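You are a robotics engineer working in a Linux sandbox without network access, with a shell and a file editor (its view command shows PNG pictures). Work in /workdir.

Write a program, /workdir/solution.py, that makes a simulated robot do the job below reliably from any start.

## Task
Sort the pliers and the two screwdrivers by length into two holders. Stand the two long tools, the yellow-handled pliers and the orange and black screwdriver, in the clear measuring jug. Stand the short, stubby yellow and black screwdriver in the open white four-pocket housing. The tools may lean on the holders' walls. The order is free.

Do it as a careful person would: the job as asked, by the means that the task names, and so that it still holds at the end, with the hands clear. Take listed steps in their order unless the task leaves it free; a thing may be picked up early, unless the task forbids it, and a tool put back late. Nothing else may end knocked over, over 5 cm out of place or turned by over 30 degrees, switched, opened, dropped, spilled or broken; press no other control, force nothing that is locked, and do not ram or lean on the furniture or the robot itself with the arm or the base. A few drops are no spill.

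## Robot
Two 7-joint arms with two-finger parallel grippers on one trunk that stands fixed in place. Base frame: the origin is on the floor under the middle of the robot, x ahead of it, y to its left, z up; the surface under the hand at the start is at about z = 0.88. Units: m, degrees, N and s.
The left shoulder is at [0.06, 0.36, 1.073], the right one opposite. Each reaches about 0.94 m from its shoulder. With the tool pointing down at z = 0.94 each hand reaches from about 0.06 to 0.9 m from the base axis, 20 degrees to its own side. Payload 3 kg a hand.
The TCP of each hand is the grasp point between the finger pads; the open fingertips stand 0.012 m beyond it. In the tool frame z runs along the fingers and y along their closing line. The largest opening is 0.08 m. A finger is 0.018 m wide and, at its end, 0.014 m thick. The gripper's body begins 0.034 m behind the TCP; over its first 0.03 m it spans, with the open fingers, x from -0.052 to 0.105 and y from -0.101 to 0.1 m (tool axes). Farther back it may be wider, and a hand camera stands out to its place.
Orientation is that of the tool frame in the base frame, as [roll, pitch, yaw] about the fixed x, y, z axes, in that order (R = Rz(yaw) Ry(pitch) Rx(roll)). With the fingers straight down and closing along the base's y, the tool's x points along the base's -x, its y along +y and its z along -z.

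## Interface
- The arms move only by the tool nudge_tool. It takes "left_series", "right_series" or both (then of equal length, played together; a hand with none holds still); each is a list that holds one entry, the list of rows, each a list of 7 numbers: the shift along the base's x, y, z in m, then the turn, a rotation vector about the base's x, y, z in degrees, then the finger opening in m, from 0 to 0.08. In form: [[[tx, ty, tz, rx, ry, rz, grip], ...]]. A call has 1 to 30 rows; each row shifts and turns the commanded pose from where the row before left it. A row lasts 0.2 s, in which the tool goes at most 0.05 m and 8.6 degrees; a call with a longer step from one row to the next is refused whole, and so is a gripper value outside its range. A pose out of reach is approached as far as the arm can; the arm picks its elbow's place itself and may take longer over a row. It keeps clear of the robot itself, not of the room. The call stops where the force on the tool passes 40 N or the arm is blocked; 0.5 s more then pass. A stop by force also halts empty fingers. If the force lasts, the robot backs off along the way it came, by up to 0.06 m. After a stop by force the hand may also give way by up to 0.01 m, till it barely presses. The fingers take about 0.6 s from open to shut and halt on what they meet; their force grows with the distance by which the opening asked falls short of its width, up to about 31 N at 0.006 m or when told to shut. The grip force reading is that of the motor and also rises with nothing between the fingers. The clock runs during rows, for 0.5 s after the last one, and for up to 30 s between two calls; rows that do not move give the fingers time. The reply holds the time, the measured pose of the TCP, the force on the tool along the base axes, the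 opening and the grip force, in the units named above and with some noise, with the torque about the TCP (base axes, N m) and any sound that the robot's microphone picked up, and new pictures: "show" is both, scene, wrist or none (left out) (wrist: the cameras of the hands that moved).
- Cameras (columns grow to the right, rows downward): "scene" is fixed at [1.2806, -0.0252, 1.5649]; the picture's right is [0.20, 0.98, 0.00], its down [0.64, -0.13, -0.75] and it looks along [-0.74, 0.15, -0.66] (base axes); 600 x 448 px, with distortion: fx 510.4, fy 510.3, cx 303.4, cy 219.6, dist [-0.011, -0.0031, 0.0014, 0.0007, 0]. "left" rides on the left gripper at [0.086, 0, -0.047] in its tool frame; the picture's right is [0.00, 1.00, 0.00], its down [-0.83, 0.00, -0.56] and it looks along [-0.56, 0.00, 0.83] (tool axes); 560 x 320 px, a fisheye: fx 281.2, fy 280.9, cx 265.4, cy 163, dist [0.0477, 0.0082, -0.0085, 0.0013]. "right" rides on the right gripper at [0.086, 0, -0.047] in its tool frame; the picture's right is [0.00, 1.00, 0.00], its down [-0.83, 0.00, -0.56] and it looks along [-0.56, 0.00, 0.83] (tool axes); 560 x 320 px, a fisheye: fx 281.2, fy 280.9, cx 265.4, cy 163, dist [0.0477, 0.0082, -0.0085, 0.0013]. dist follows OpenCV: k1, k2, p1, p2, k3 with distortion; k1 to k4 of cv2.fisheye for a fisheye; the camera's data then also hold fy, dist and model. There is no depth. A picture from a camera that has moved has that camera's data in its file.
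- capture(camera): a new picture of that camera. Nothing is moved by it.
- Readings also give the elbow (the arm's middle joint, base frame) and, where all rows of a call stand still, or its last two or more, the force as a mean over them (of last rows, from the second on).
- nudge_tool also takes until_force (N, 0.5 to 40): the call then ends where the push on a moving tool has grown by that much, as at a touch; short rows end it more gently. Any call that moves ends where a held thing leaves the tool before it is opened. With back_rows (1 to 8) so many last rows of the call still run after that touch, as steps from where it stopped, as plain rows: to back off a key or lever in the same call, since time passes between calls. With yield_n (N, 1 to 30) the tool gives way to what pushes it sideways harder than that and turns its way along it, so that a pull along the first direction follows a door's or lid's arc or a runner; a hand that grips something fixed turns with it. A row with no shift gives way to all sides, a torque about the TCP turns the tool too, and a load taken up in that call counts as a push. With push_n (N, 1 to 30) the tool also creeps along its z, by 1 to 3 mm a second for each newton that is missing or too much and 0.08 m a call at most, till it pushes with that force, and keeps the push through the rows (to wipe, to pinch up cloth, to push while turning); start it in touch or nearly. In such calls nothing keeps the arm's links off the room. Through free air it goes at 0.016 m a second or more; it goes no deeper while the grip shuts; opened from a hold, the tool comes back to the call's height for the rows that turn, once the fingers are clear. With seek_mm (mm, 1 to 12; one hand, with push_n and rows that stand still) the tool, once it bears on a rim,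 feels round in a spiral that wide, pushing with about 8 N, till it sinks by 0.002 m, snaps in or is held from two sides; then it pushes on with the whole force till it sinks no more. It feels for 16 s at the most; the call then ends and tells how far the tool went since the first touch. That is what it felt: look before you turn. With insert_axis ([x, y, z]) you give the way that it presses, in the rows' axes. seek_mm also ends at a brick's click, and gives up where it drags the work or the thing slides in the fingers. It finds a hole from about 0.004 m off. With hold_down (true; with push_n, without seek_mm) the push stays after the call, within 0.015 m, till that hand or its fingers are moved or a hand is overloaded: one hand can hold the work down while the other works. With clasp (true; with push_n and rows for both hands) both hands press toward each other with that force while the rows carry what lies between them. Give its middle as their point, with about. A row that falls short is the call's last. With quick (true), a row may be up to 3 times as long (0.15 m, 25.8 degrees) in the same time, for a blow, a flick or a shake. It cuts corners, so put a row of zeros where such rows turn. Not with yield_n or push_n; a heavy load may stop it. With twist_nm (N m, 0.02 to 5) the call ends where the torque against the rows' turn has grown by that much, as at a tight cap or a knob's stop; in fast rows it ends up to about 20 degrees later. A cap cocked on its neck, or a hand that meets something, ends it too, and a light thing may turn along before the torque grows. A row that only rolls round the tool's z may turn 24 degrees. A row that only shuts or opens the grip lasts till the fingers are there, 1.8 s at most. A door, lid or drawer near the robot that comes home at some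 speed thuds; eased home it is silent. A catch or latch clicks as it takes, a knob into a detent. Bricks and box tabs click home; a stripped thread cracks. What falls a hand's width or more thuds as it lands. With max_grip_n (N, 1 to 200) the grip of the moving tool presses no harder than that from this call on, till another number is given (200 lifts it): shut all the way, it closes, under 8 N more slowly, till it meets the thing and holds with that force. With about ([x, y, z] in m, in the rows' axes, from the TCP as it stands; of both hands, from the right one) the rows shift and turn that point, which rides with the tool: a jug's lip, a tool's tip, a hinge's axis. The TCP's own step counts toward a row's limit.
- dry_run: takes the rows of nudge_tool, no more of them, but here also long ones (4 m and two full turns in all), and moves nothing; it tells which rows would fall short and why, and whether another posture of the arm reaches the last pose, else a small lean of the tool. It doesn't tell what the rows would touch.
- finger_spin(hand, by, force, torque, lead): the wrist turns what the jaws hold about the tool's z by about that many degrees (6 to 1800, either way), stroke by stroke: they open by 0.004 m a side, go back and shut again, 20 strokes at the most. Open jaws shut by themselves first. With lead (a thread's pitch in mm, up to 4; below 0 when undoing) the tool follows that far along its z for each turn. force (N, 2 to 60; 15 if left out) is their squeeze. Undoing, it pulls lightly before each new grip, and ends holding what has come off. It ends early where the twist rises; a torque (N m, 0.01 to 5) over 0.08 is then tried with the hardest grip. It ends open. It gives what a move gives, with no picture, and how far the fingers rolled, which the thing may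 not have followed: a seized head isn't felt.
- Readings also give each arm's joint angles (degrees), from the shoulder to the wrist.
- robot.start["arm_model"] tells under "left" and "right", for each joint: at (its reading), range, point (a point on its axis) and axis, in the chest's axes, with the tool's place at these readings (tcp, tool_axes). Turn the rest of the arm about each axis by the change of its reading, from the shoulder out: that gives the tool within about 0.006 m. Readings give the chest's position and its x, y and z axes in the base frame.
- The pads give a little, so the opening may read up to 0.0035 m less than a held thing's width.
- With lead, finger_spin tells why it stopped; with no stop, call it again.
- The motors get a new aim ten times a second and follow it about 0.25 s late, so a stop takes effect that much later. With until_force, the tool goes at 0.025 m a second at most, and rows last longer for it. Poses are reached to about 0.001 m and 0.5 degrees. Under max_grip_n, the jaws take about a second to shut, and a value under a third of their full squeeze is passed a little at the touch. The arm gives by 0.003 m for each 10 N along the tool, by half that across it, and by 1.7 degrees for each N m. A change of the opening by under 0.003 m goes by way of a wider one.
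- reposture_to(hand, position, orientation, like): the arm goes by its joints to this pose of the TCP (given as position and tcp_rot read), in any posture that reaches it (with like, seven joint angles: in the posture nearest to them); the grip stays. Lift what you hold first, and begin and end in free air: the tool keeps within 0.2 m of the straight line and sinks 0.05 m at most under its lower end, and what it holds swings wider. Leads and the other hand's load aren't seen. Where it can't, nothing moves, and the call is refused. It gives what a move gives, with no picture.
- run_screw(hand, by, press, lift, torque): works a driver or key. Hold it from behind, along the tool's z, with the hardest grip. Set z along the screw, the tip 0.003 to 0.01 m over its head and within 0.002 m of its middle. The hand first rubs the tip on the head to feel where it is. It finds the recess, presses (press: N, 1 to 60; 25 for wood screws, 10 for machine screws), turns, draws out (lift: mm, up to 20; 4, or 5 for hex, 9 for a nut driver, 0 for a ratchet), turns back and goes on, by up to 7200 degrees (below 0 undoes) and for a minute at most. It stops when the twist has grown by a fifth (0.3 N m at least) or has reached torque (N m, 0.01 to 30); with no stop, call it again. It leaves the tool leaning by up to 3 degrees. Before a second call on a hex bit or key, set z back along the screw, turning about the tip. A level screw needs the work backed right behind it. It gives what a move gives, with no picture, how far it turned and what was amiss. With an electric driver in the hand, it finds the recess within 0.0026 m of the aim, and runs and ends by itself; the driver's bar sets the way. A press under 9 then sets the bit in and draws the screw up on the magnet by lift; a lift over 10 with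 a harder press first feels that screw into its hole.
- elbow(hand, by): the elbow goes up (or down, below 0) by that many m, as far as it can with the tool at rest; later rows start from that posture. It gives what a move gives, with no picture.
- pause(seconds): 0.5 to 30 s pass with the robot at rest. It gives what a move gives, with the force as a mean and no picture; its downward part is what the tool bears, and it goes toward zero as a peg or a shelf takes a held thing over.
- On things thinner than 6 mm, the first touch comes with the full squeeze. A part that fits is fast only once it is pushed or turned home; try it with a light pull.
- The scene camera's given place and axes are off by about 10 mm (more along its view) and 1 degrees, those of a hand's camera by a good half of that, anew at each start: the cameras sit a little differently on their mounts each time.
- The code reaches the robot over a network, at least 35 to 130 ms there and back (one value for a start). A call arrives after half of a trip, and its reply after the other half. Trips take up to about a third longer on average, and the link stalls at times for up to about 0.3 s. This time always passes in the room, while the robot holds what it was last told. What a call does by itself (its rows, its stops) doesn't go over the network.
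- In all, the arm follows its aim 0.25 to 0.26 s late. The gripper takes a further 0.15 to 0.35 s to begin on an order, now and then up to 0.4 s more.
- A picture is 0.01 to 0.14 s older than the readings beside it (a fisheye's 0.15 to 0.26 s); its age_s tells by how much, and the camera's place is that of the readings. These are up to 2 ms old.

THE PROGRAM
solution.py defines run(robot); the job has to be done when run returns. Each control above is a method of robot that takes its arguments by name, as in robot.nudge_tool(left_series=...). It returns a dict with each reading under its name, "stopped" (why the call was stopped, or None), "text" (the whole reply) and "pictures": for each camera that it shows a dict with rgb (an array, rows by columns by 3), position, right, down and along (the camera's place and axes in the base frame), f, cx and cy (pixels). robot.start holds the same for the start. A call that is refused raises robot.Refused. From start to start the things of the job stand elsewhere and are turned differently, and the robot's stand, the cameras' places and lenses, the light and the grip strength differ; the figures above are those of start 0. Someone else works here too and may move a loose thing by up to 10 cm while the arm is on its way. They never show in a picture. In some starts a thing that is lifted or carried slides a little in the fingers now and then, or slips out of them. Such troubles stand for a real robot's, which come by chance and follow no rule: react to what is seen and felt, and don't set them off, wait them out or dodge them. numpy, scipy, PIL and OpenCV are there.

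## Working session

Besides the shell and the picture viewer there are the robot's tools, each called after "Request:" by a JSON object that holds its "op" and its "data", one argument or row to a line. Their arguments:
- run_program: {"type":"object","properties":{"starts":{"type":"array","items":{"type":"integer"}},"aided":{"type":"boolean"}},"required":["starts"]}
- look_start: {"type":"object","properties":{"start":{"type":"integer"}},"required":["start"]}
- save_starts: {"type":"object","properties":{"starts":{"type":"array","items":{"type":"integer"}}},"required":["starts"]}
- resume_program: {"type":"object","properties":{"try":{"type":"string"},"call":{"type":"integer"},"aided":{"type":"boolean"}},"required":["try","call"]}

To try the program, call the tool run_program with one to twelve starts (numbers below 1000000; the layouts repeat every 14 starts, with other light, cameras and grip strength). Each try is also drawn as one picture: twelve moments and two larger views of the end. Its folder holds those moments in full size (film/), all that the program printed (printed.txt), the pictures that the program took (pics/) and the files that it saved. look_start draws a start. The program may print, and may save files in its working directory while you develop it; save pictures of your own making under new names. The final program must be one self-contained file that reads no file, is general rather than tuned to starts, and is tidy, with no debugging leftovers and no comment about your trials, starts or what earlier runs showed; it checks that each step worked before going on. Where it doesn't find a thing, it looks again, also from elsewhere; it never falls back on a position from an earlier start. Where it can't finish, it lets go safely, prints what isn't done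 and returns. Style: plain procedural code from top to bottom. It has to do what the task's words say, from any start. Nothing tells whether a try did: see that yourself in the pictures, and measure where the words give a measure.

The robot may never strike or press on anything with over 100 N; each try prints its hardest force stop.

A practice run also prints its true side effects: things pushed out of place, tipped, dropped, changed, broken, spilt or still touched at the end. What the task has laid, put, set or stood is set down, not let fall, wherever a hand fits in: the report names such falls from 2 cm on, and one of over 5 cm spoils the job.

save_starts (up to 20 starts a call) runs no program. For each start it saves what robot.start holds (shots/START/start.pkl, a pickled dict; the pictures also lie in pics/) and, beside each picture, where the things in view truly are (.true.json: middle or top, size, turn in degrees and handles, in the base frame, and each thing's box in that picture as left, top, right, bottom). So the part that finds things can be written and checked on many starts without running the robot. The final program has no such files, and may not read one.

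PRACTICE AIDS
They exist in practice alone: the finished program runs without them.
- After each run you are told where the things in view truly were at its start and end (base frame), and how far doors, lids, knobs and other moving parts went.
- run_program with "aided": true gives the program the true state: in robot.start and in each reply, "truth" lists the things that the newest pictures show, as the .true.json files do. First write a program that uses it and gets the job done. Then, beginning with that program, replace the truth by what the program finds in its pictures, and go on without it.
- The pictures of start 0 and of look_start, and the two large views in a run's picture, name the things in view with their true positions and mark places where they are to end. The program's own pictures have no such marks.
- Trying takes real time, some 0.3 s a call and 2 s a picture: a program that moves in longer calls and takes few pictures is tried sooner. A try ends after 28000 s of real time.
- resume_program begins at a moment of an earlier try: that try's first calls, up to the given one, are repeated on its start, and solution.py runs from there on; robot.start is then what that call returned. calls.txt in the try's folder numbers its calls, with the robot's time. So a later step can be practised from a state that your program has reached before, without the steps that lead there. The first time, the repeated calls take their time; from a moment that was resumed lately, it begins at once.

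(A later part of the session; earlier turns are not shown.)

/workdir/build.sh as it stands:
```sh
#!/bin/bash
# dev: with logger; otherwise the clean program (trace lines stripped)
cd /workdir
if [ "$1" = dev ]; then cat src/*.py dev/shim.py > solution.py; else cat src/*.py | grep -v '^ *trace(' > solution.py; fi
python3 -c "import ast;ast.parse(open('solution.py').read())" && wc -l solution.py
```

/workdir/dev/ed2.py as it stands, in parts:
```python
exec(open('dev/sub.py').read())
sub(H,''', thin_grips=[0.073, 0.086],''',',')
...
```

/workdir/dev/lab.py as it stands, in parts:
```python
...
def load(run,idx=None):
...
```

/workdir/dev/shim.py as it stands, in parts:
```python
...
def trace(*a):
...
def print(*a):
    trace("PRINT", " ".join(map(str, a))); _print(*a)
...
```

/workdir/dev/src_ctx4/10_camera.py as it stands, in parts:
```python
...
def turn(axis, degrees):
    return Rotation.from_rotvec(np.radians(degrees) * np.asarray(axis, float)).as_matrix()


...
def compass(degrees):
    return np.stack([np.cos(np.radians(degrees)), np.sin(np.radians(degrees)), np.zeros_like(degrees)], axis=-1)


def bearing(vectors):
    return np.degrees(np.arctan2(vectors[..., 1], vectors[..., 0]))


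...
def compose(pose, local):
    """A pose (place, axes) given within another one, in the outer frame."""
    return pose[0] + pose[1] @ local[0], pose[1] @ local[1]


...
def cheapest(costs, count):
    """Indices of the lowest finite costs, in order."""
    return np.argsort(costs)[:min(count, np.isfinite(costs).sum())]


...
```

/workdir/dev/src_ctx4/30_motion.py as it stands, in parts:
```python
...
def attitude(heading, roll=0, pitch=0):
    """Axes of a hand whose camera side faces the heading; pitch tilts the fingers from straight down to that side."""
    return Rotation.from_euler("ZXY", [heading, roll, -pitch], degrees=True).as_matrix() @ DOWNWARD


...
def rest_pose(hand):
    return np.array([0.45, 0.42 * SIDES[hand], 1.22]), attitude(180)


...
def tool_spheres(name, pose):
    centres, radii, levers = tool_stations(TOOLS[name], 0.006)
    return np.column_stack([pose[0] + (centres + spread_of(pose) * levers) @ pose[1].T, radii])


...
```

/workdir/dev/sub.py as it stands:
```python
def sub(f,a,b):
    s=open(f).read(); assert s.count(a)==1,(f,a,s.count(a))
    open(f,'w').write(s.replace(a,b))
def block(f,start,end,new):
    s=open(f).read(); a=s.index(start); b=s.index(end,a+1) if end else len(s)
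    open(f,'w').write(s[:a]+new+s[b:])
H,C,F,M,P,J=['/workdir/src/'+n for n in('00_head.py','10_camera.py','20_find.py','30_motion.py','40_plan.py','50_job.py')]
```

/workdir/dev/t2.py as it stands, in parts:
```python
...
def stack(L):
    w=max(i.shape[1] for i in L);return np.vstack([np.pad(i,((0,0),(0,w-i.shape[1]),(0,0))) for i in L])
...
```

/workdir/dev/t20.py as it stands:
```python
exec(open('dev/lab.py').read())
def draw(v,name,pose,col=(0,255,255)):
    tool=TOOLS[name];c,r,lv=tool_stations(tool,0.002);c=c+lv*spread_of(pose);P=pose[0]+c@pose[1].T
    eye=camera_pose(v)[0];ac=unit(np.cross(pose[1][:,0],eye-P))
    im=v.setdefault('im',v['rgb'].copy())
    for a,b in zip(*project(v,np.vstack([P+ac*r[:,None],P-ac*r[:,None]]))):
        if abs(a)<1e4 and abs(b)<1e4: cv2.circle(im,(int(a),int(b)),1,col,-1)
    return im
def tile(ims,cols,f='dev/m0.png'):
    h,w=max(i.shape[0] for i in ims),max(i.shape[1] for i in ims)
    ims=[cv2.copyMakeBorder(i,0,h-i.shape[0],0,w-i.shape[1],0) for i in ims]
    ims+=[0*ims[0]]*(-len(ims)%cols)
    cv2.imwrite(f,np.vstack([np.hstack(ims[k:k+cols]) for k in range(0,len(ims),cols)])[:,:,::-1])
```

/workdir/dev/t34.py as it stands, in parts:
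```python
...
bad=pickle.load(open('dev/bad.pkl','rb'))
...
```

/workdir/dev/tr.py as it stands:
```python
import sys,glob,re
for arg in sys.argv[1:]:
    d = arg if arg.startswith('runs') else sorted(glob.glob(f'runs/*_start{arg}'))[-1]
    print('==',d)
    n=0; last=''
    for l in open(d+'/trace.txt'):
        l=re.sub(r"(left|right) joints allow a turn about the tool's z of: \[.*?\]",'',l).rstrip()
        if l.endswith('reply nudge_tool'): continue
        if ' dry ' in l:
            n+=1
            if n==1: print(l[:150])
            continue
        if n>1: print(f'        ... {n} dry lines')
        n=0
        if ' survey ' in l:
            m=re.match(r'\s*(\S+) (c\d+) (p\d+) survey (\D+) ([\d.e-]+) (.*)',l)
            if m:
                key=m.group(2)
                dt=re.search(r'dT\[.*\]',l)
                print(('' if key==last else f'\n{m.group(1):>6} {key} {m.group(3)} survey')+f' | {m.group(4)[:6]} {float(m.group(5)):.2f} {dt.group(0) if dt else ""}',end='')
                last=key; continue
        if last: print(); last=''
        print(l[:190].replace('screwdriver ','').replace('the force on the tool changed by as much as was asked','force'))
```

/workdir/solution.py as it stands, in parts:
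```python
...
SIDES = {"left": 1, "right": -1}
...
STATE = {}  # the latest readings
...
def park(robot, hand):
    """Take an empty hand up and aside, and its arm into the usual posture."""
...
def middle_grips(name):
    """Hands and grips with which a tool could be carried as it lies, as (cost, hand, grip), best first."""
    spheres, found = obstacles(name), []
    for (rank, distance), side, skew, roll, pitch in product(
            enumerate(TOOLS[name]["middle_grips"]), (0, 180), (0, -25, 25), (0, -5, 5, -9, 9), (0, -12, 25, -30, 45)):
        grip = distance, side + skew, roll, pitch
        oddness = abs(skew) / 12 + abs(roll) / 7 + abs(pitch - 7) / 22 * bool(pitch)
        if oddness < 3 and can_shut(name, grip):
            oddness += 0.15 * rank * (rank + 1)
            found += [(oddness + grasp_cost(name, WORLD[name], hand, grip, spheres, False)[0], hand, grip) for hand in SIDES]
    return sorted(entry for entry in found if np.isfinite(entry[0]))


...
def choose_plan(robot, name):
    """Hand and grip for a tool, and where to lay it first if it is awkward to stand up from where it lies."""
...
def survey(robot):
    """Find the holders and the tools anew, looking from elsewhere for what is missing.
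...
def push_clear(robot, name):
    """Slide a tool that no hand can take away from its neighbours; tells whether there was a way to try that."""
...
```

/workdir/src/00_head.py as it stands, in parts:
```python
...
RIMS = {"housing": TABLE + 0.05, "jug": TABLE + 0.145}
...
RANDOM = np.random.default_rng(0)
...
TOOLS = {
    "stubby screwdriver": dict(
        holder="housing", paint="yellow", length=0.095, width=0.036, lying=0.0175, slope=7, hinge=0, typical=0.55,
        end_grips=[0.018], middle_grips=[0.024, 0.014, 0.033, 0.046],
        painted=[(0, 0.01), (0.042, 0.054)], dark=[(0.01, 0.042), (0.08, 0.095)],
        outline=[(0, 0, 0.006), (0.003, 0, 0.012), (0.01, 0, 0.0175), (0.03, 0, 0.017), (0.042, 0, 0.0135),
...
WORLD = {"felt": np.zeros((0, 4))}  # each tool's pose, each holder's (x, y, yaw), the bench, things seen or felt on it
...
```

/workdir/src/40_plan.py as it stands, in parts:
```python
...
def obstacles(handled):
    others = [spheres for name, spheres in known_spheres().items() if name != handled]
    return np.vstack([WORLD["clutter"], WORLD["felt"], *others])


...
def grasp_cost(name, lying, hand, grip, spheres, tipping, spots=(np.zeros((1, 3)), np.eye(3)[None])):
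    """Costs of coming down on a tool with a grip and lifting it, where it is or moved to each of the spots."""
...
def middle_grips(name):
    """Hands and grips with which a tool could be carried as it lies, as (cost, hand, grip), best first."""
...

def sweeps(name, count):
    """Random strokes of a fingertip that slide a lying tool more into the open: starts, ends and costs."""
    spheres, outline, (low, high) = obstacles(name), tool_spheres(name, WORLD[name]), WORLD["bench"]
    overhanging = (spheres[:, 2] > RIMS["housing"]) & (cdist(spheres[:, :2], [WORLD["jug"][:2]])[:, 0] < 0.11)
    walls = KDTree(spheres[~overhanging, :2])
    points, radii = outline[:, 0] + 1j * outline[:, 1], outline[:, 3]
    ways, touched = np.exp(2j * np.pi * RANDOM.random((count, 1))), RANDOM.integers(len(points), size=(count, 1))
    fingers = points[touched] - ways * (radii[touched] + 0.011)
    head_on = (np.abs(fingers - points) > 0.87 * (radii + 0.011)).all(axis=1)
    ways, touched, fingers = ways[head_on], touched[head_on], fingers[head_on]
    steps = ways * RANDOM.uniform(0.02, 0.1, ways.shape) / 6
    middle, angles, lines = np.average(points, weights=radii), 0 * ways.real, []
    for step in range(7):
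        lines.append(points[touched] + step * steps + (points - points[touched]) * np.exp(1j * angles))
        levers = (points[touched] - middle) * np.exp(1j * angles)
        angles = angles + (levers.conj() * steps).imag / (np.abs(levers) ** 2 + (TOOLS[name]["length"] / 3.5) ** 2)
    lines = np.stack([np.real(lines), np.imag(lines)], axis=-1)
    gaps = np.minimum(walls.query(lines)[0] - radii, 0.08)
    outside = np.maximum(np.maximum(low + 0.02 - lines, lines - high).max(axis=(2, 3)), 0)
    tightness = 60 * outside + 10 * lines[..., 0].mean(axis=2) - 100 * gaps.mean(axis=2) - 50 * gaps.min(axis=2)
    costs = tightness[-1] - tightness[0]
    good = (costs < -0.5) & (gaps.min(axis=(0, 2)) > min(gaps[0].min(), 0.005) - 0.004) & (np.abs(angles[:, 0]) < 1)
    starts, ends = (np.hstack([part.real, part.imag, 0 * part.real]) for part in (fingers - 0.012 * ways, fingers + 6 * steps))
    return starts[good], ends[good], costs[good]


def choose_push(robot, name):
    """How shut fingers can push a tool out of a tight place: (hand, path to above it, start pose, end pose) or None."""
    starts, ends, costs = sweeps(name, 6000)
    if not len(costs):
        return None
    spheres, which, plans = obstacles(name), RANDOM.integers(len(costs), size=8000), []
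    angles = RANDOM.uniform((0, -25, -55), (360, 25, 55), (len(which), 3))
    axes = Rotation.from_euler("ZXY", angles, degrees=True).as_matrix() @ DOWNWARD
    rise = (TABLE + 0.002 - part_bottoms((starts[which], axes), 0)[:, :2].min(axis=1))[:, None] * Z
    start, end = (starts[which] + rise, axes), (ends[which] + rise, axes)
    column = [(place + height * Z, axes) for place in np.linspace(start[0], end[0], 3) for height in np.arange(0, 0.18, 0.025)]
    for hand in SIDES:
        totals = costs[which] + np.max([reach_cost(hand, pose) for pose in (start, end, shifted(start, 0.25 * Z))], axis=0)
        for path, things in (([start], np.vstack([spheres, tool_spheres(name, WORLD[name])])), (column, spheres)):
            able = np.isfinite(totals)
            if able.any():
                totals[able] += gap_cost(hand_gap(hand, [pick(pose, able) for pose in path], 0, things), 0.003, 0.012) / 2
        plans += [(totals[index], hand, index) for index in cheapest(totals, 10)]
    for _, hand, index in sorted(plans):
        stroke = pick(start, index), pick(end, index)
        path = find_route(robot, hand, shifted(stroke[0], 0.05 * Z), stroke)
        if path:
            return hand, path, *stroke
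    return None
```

View /workdir/dev/m0.png

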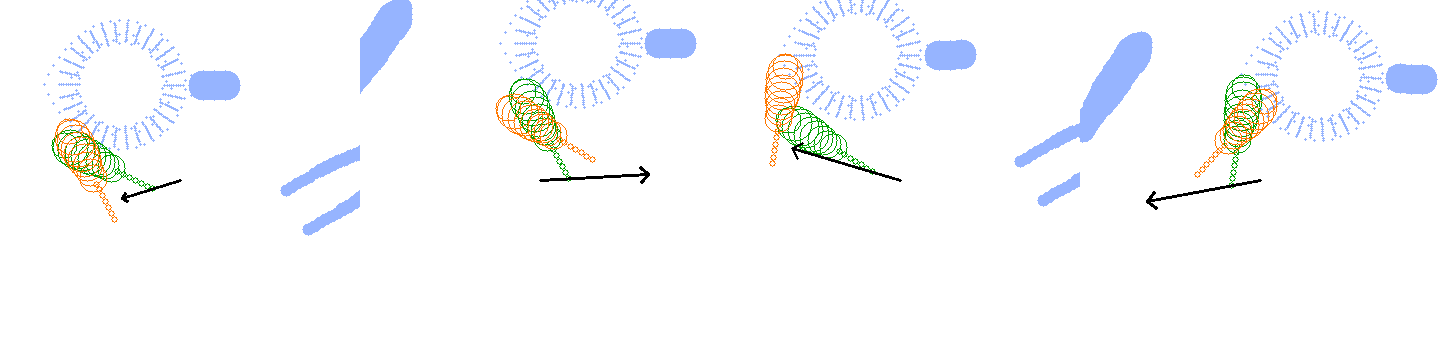

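```bash
cd /workdir; cat > dev/ed3.py <<'E'
exec(open('dev/sub.py').read())
block(P,'def sweeps(','def choose_push',
'''def slide(outline, starts, ends, friction):
    """Where a tool's outline is, five times along each stroke of a fingertip. Points of the plane are complex numbers."""
    points, radii = np.tile(outline[:, 0] + 1j * outline[:, 1], (len(starts), 1)), outline[:, 3]
    rows, stages = np.arange(len(starts)), [points]
    for share in np.linspace(0, 1, 33)[1:]:
        offsets = points - (starts + share * (ends - starts))[:, None]
        depths = radii + 0.011 - np.abs(offsets)
        touched, middles = depths.argmax(axis=1), np.average(points, axis=1, weights=radii ** 2)
        normals = np.exp(1j * np.angle(offsets[rows, touched]))
        forces, levers = normals + friction * np.exp(1j * np.angle(ends - starts)), points[rows, touched] - middles
        spins = (levers.conj() * forces).imag / (np.abs(points[0] - middles[0]).max() / 2.4) ** 2
        amounts = np.maximum(depths[rows, touched], 0) / np.maximum(((forces + 1j * spins * levers) * normals.conj()).real, 0.3)
        points = (middles + amounts * forces)[:, None] + (points - middles[:, None]) * np.exp(1j * amounts * spins)[:, None]
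        stages.append(points)
    return np.stack([np.real(stages[::8]), np.imag(stages[::8])], axis=-1)


def sweeps(name, count):
    """Random strokes of a fingertip that slide a lying tool more into the open: starts, ends and costs."""
    spheres, outline, (low, high) = obstacles(name), tool_spheres(name, WORLD[name]), WORLD["bench"]
    overhanging = (spheres[:, 2] > RIMS["housing"]) & (cdist(spheres[:, :2], [WORLD["jug"][:2]])[:, 0] < 0.11)
    walls = KDTree(spheres[~overhanging, :2])
    ways, aims = compass(RANDOM.uniform(0, 360, count)), RANDOM.choice(outline, count)
    starts = aims[:, :3] * (1, 1, 0) - ways * (aims[:, 3:] + RANDOM.uniform(0.02, 0.04, (count, 1)))
    ends = starts + ways * RANDOM.uniform(0.04, 0.12, (count, 1))
    free = (cdist(starts[:, :2], outline[:, :2]) > outline[:, 3] + 0.016).all(axis=1) & (walls.query(starts[:, :2])[0] > 0.011)
    starts, ends, costs = starts[free], ends[free], -np.inf
    for friction in (0.1, 0.7):
        lines = slide(outline, starts @ (1, 1j, 0), ends @ (1, 1j, 0), friction)
        gaps = np.minimum(walls.query(lines)[0] - outline[:, 3], 0.08)
        outside = np.maximum(np.maximum(low + 0.02 - lines, lines - high).max(axis=(2, 3)), 0)
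        tightness = 60 * outside + 10 * lines[..., 0].mean(axis=2) - 150 * np.average(gaps, axis=2, weights=outline[:, 3])
        pressing = gaps.min(axis=(0, 2)) < min(gaps[0].min(), 0.005) - 0.004
        costs = np.maximum(costs, np.where(pressing, np.inf, tightness[-1] - tightness[0]))
    return starts[costs < -0.5], ends[costs < -0.5], costs[costs < -0.5]


''')
sub(P,'sweeps(name, 6000)','sweeps(name, 5000)')
E
python3 dev/ed3.py; cat > dev/t39.py <<'E'
exec(open('dev/t20.py').read()); exec(open('dev/t34.py').read().split("bad=pickle")[0].split('\n',1)[1])
def after(name,plan,fr=0.4):
    o=tool_spheres(name,WORLD[name]); e=slide(o,np.array([plan[2][0]@(1,1j,0)]),np.array([plan[3][0]@(1,1j,0)]),fr)[-1,0]
    a=bearing(e[-1]-e[0])-bearing(o[-1,:2]-o[0,:2]); R=turn(Z,a)
    return compose((np.append(e[0],0)-R@np.append(o[0,:2],0),R),WORLD[name])
def pic(name,plan,new):
    a,b=plan[2][0],plan[3][0]
    im=np.full((240,240,3),255,np.uint8); px=lambda q:(int(120-(q[1]-a[1])*600),int(120-(q[0]-a[0])*600))
    for s in obstacles(name): cv2.circle(im,px(s),max(1,int(s[3]*600)),(150,180,255),-1)
    for W,c in((WORLD[name],(0,160,0)),(new,(255,120,0))):
        for s in tool_spheres(name,W): cv2.circle(im,px(s),max(1,int(s[3]*600)),c,1)
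    cv2.arrowedLine(im,px(a),px(b),(0,0,0),1); cv2.rectangle(im,(0,0),(239,239),(0,0,0)); return im
if __name__=='__main__':
    ims=[]; L=pickle.load(open('runs/025_start66/log.pkl','rb'))
    cases=[(L[p]['world'],'stubby screwdriver') for p in (13,26,39,52)]
    for run,name,kind,pose,g,what in pickle.load(open('dev/bad.pkl','rb')):
        if kind=='shove': cases.append((dict(pickle.load(open(f'dev/w_{run}.pkl','rb')),**{name:pose}),name))
    for W,name in cases:
        WORLD.clear(); WORLD.update(W); t0=time.time(); out=[]
        for k in range(3):
            plan=choose_push(robot,name)
            if not plan: break
            new=after(name,plan); ims.append(pic(name,plan,new)); WORLD[name]=new
            g=middle_grips(name); out.append(round(float(g[0][0]),1) if g else None)
            if g: break
        print(name[:4],out,f'{time.time()-t0:.0f}s',end=' | ',flush=True)
    tile(ims,6)
E
python3 dev/t39.py; cat > dev/t40.py <<'E'
exec(open('dev/t20.py').read())
V,T=load('025_start66',[65,66,81,96]); n='stubby screwdriver'
ims=[]
for v in V[1:]:
    ims+=[draw(v,n,v['world'][n]),(np.dstack([v['yellow'],v['dark'],1-v['clear']])*255).astype(np.uint8)]
tile(ims,2,'dev/m1.png')
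E
python3 dev/t40.py
```

```text
stub [1.8] 3s | stub [2.8] 3s | stub [2.8] 3s | stub [4.2] 3s | stub [1.8] 3s | stub [2.3] 3s | stub [0.9] 3s | stub [2.8] 3s | stub [2.1] 3s | stub [1.7] 3s | stub [1.7] 3s | stub [1.7] 3s | stub [6.1] 3s | stub [0.9] 3s | long [] 2s | stub [1.1] 2s | plie [3.9] 1s | plie [4.9] 1s | long [2.9] 2s | long [1.7] 2s | long [3.5] 2s | 
```

View /workdir/dev/m0.png

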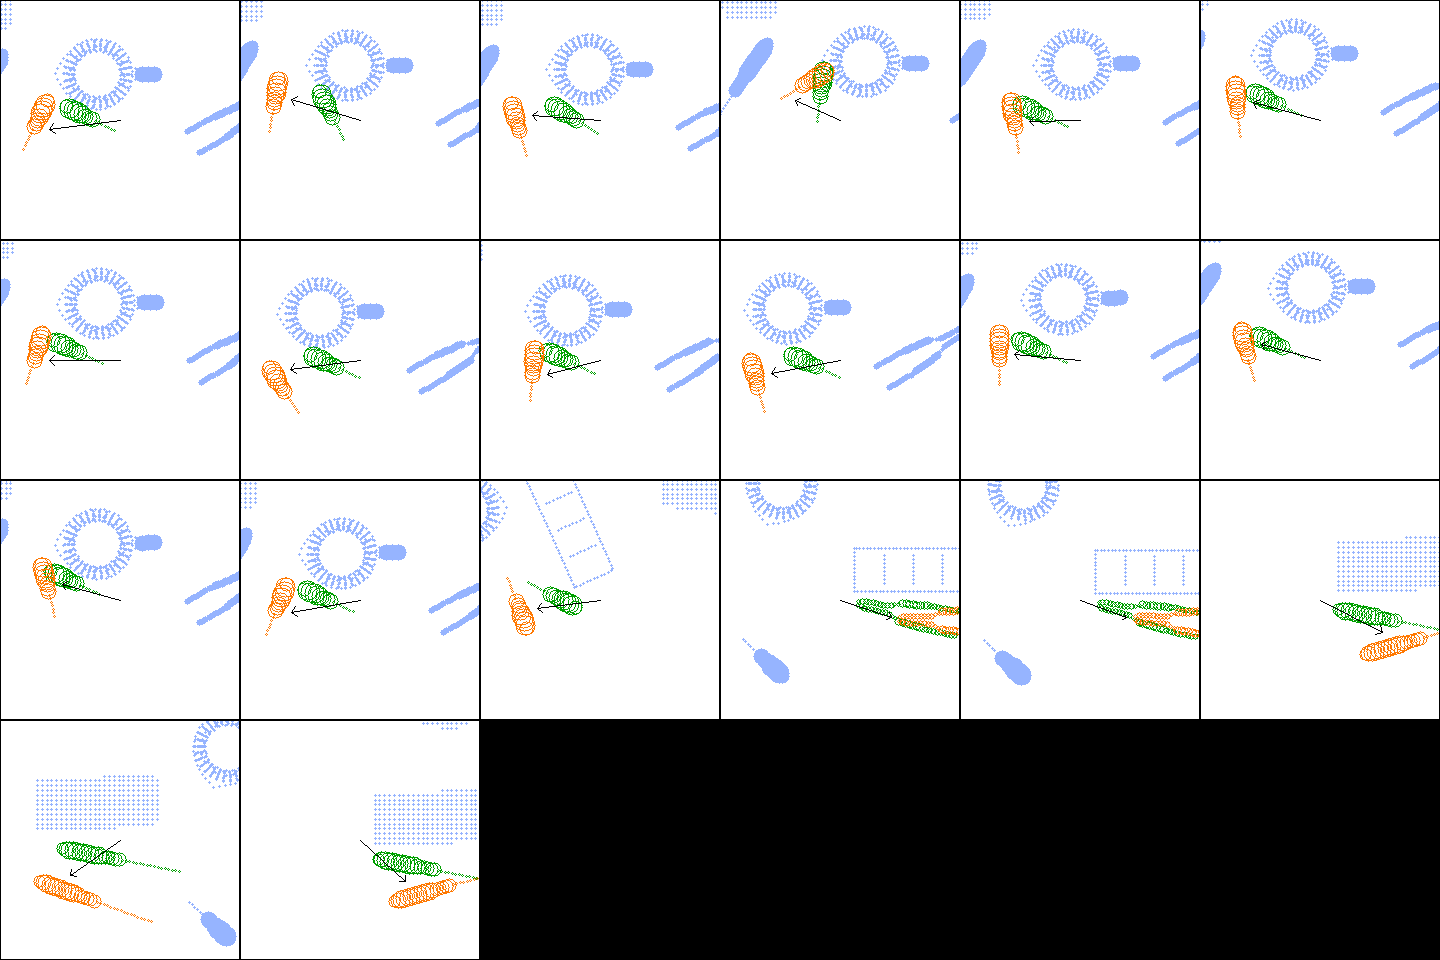

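View /workdir/dev/m1.png

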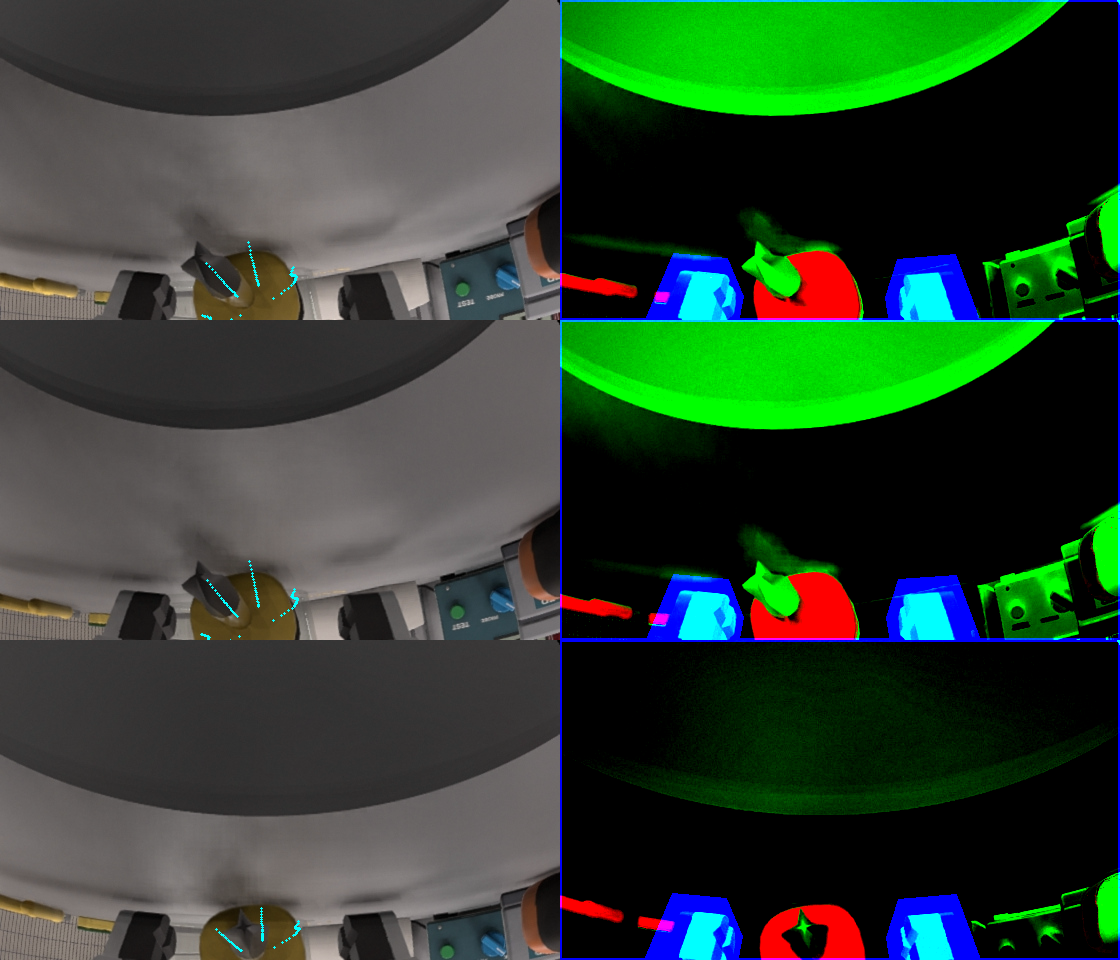

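```bash
cd /workdir; python3 - <<'E'
exec(open('dev/sub.py').read())
sub(P,'(0, -12, 25, -30, 45)','(0, -12, 25, 45)')
E
cat > dev/e10.py <<'E'
def run(robot):
    STATE.update(robot.start)
    name = "stubby screwdriver"
    survey(robot)
    for k in range(3):
        plan = choose_plan(robot, name)
        trace("way", name, plan)
        if plan: break
        push_clear(robot, name)
        for hand in SIDES: park(robot, hand)
        survey(robot)
E
cat src/*.py dev/e10.py dev/shim.py > solution.py
```

```text
(no output)
```

Request:
{"op": "resume_program", "data": {
  "try": "023_start66",
  "call": 72,
  "aided": true
}}

```text
start 66: the program ran to its end; ended at 404 s after 134 calls; force stops 0; side effects: none; picture: runs/026_start66/film.png
truly, at the start (base frame, m): pliers middle [0.561, -0.112, 0.888], turned -60.0 degrees; jug top [0.641, 0.124, 0.884], turned -84.0 degrees; cross screwdriver middle [0.589, 0.338, 0.895], turned 146.0 degrees; stubby screwdriver middle [0.492, 0.118, 0.896], turned -115.0 degrees; housing top [0.85, 0.072, 0.884], turned -79.0 degrees; knurled terminal nut middle [0.815, -0.19, 0.946], turned -94.0 degrees; measuring jug middle [0.642, 0.109, 0.952], turned -84.0 degrees; knurled terminal nut middle [0.754, 0.3, 0.946], turned -87.0 degrees; battery module middle [0.81, -0.26, 0.913], turned -94.0 degrees; knurled terminal nut middle [0.805, -0.33, 0.946], turned -94.0 degrees; module housing middle [0.85, 0.072, 0.905], turned -79.0 degrees; battery module middle [0.75, 0.37, 0.913], turned -87.0 degrees; knurled terminal nut middle [0.746, 0.44, 0.946], turned -87.0 degrees
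truly, at the end (base frame, m): pliers middle [0.561, -0.112, 0.888], turned -60.0 degrees; jug top [0.641, 0.124, 0.884], turned -84.0 degrees; cross screwdriver middle [0.589, 0.338, 0.895], turned 146.0 degrees; stubby screwdriver middle [0.617, 0.242, 0.896], turned 160.0 degrees; housing top [0.85, 0.072, 0.884], turned -79.0 degrees; knurled terminal nut middle [0.746, 0.44, 0.946], turned -87.0 degrees; knurled terminal nut middle [0.754, 0.3, 0.946], turned -87.0 degrees; battery module middle [0.75, 0.37, 0.913], turned -87.0 degrees; sponge middle [0.75, -0.475, 0.896]; measuring jug middle [0.643, 0.109, 0.952], turned -84.0 degrees
truly, parts that move: emergency stop button slides from 0 (shut) to 8 (open) mm: 0 at the start, 0 to 0 on the way, 0 at the end; test button slides from 0 (shut) to 3 (open) mm: -0 at the start, -0 to -0 on the way, -0 at the end; reset button slides from 0 (shut) to 3 (open) mm: -0 at the start, -0 to -0 on the way, -0 at the end; probe switch turns from 0 (shut) to 90 (open) degrees: 0 at the start, 0 to 0 on the way, 0 at the end; test range dial turns from 0 (shut) to 90 (open) degrees: 0 at the start, 0 to 0 on the way, 0 at the end; tester power switch turns from 0 (shut) to 90 (open) degrees: 90 at the start, 90 to 90 on the way, 90 at the end; air shut-off valve turns from 0 (shut) to 90 (open) degrees: 90 at the start, 90 to 90 on the way, 90 at the end; charge start button slides from 0 (shut) to 3 (open) mm: -0 at the start, -0 to -0 on the way, -0 at the end
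```

```bash
cd /workdir; python3 dev/tr.py 66 | cut -c1-190 | grep -v " ways "; python3 dev/t38.py 026_start66 100
```

```text
== runs/026_start66

 176.5 c27 p13 survey | housin 0.55  | jug 0.37  | stubby 1.51 dT[ 1  1 -4] | pliers 1.05 dT[8 3 0] | long s 1.35 dT[ 2  0 -4]
 176.5 c27 p13 way stubby None
 176.5 c28 p13 push stubby (right [0.5465 0.0682 0.8988] [0.5594 0.179  0.8988] (185 -8.511 -29.57))

 258.8 c63 p26 survey | housin 0.52  | jug 0.38  | stubby 1.42 dT[ 1 -1 -4] | pliers 1.05 dT[8 2 0] | long s 1.33 dT[ 2  0 -4]
 258.8 c63 p26 way stubby None
 258.8 c64 p26 push stubby (right [0.5488 0.1651 0.9002] [0.5951 0.223  0.9002] (146.5 -16.68 -26.49))
 297.3 c74 p26 reply reposture_to

 345.4 c101 p39 survey | housin 0.56  | jug 0.40  | stubby 1.44 dT[ 1  0 -4] | pliers 1.05 dT[8 3 0] | long s 1.33 dT[ 2 -1 -4]
 345.4 c102 p39 dry right hand would fall short: row 6, 7, 8, 9, 10 (row 6: the arm would meet the other arm; short by 0.024 m and 6.0 degrees; anothe
        ... 6 dry lines
 345.4 c107 p39 way stubby None
 345.4 c107 p39 push stubby None

 403.2 c134 p52 survey | housin 0.54  | jug 0.39  | stubby 1.47 dT[ 1 -1 -4] | pliers 1.05 dT[7 3 0] | long s 1.34 dT[ 2  0 -4]
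 403.2 c134 p52 end 359.4
0 pliers ((0.561, -0.112, 0.888), -60.0)
0 jug ((0.641, 0.124, 0.884), -84.0)
0 cross  ((0.589, 0.338, 0.895), 146.0)
0 stubby ((0.565, 0.134, 0.896), -116.0)
0 housin ((0.85, 0.072, 0.884), -79.0)
13 stubby ((0.577, 0.199, 0.896), -180.0)
26 stubby ((0.617, 0.242, 0.896), 160.0)
```

```bash
cd /workdir; cat > dev/ed4.py <<'E'
exec(open('dev/sub.py').read())
sub(P,'''    return starts[costs < -0.5], ends[costs < -0.5], costs[costs < -0.5]
''','''    good = cheapest(np.where(costs < -0.5, costs, np.inf), 600)
    before, after = np.pad(lines[[0, -1]][:, good], [(0, 0)] * 3 + [(0, 1)])
    swings = bearing(after[:, -1] - after[:, 0]) - bearing(before[:, -1] - before[:, 0])
    frames = Rotation.from_rotvec(swings[:, None] * Z, degrees=True).as_matrix()
    spots = after[:, 0] - frames @ (outline[0, :3] * (1, 1, 0)), frames
    grasps = [grasp_cost(name, WORLD[name], hand, (distance, side, 0, 0), spheres, False, spots)
              for hand, distance, side in product(SIDES, TOOLS[name]["middle_grips"][:3], (0, 180)) if len(good)]
    return starts[good], ends[good], costs[good] + 1.5 * np.min([*grasps, np.full(len(good), 6)], axis=0)
''')
sub(M,'np.array([0.45, 0.42 * SIDES[hand], 1.22]), attitude(180)','np.array([0.38, 0.55 * SIDES[hand], 1.22]), attitude(180)')
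E
python3 dev/ed4.py; sed -i "s#cases=\[(L\[p\]\['world'\],'stubby screwdriver') for p in (13,26,39,52)\]#L2=pickle.load(open('runs/026_start66/log.pkl','rb')); cases=[(L[p]['world'],'stubby screwdriver') for p in (13,26,39,52)]+[(L2[p]['world'],'stubby screwdriver') for p in (26,39)]#" dev/t39.py; python3 dev/t39.py
```

```text
stub [4.4] 6s | stub [2.4] 5s | stub [1.3] 5s | stub [None] 7s | stub [4.2] 4s | stub [] 1s | stub [1.0] 3s | stub [0.9] 4s | stub [1.2] 4s | stub [1.8] 6s | stub [1.2] 6s | stub [1.0] 5s | stub [0.0] 4s | stub [0.0] 4s | stub [1.8] 5s | stub [1.8] 5s | long [] 2s | stub [0.7] 2s | plie [1.8] 1s | plie [1.8] 1s | long [0.0] 2s | long [0.8] 2s | long [0.0] 2s | 
```

View /workdir/dev/m0.png

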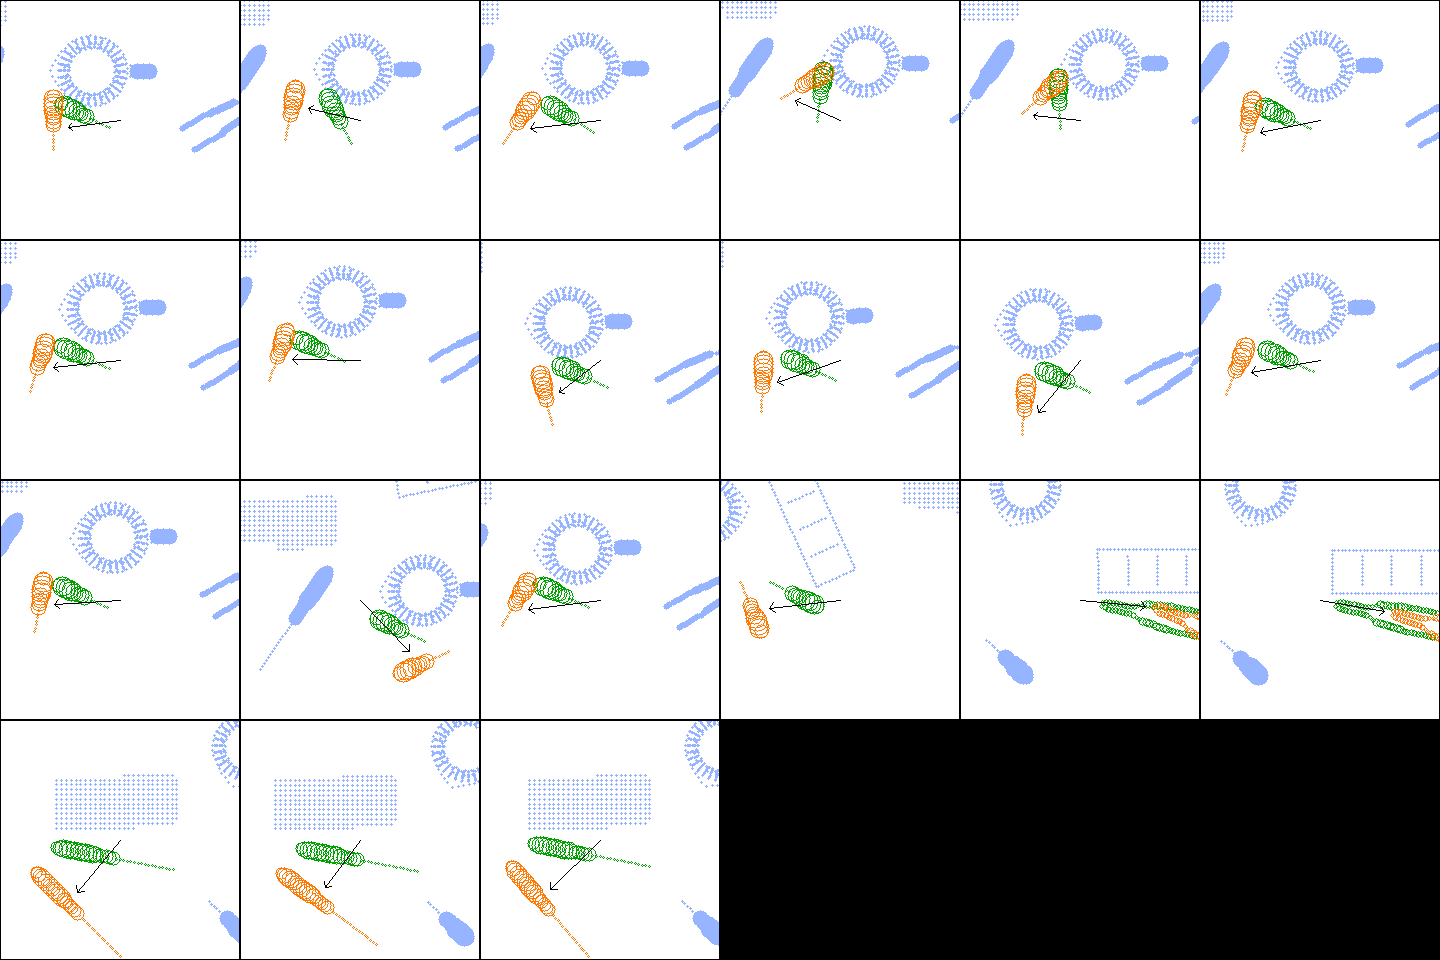

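```bash
cd /workdir; python3 - <<'E'
exec(open('dev/sub.py').read())
sub(P,'np.inf), 600)','np.inf), 1500)')
E
./build.sh dev; cp -r src dev/src_ctx5
```

```text
1479 solution.py
```

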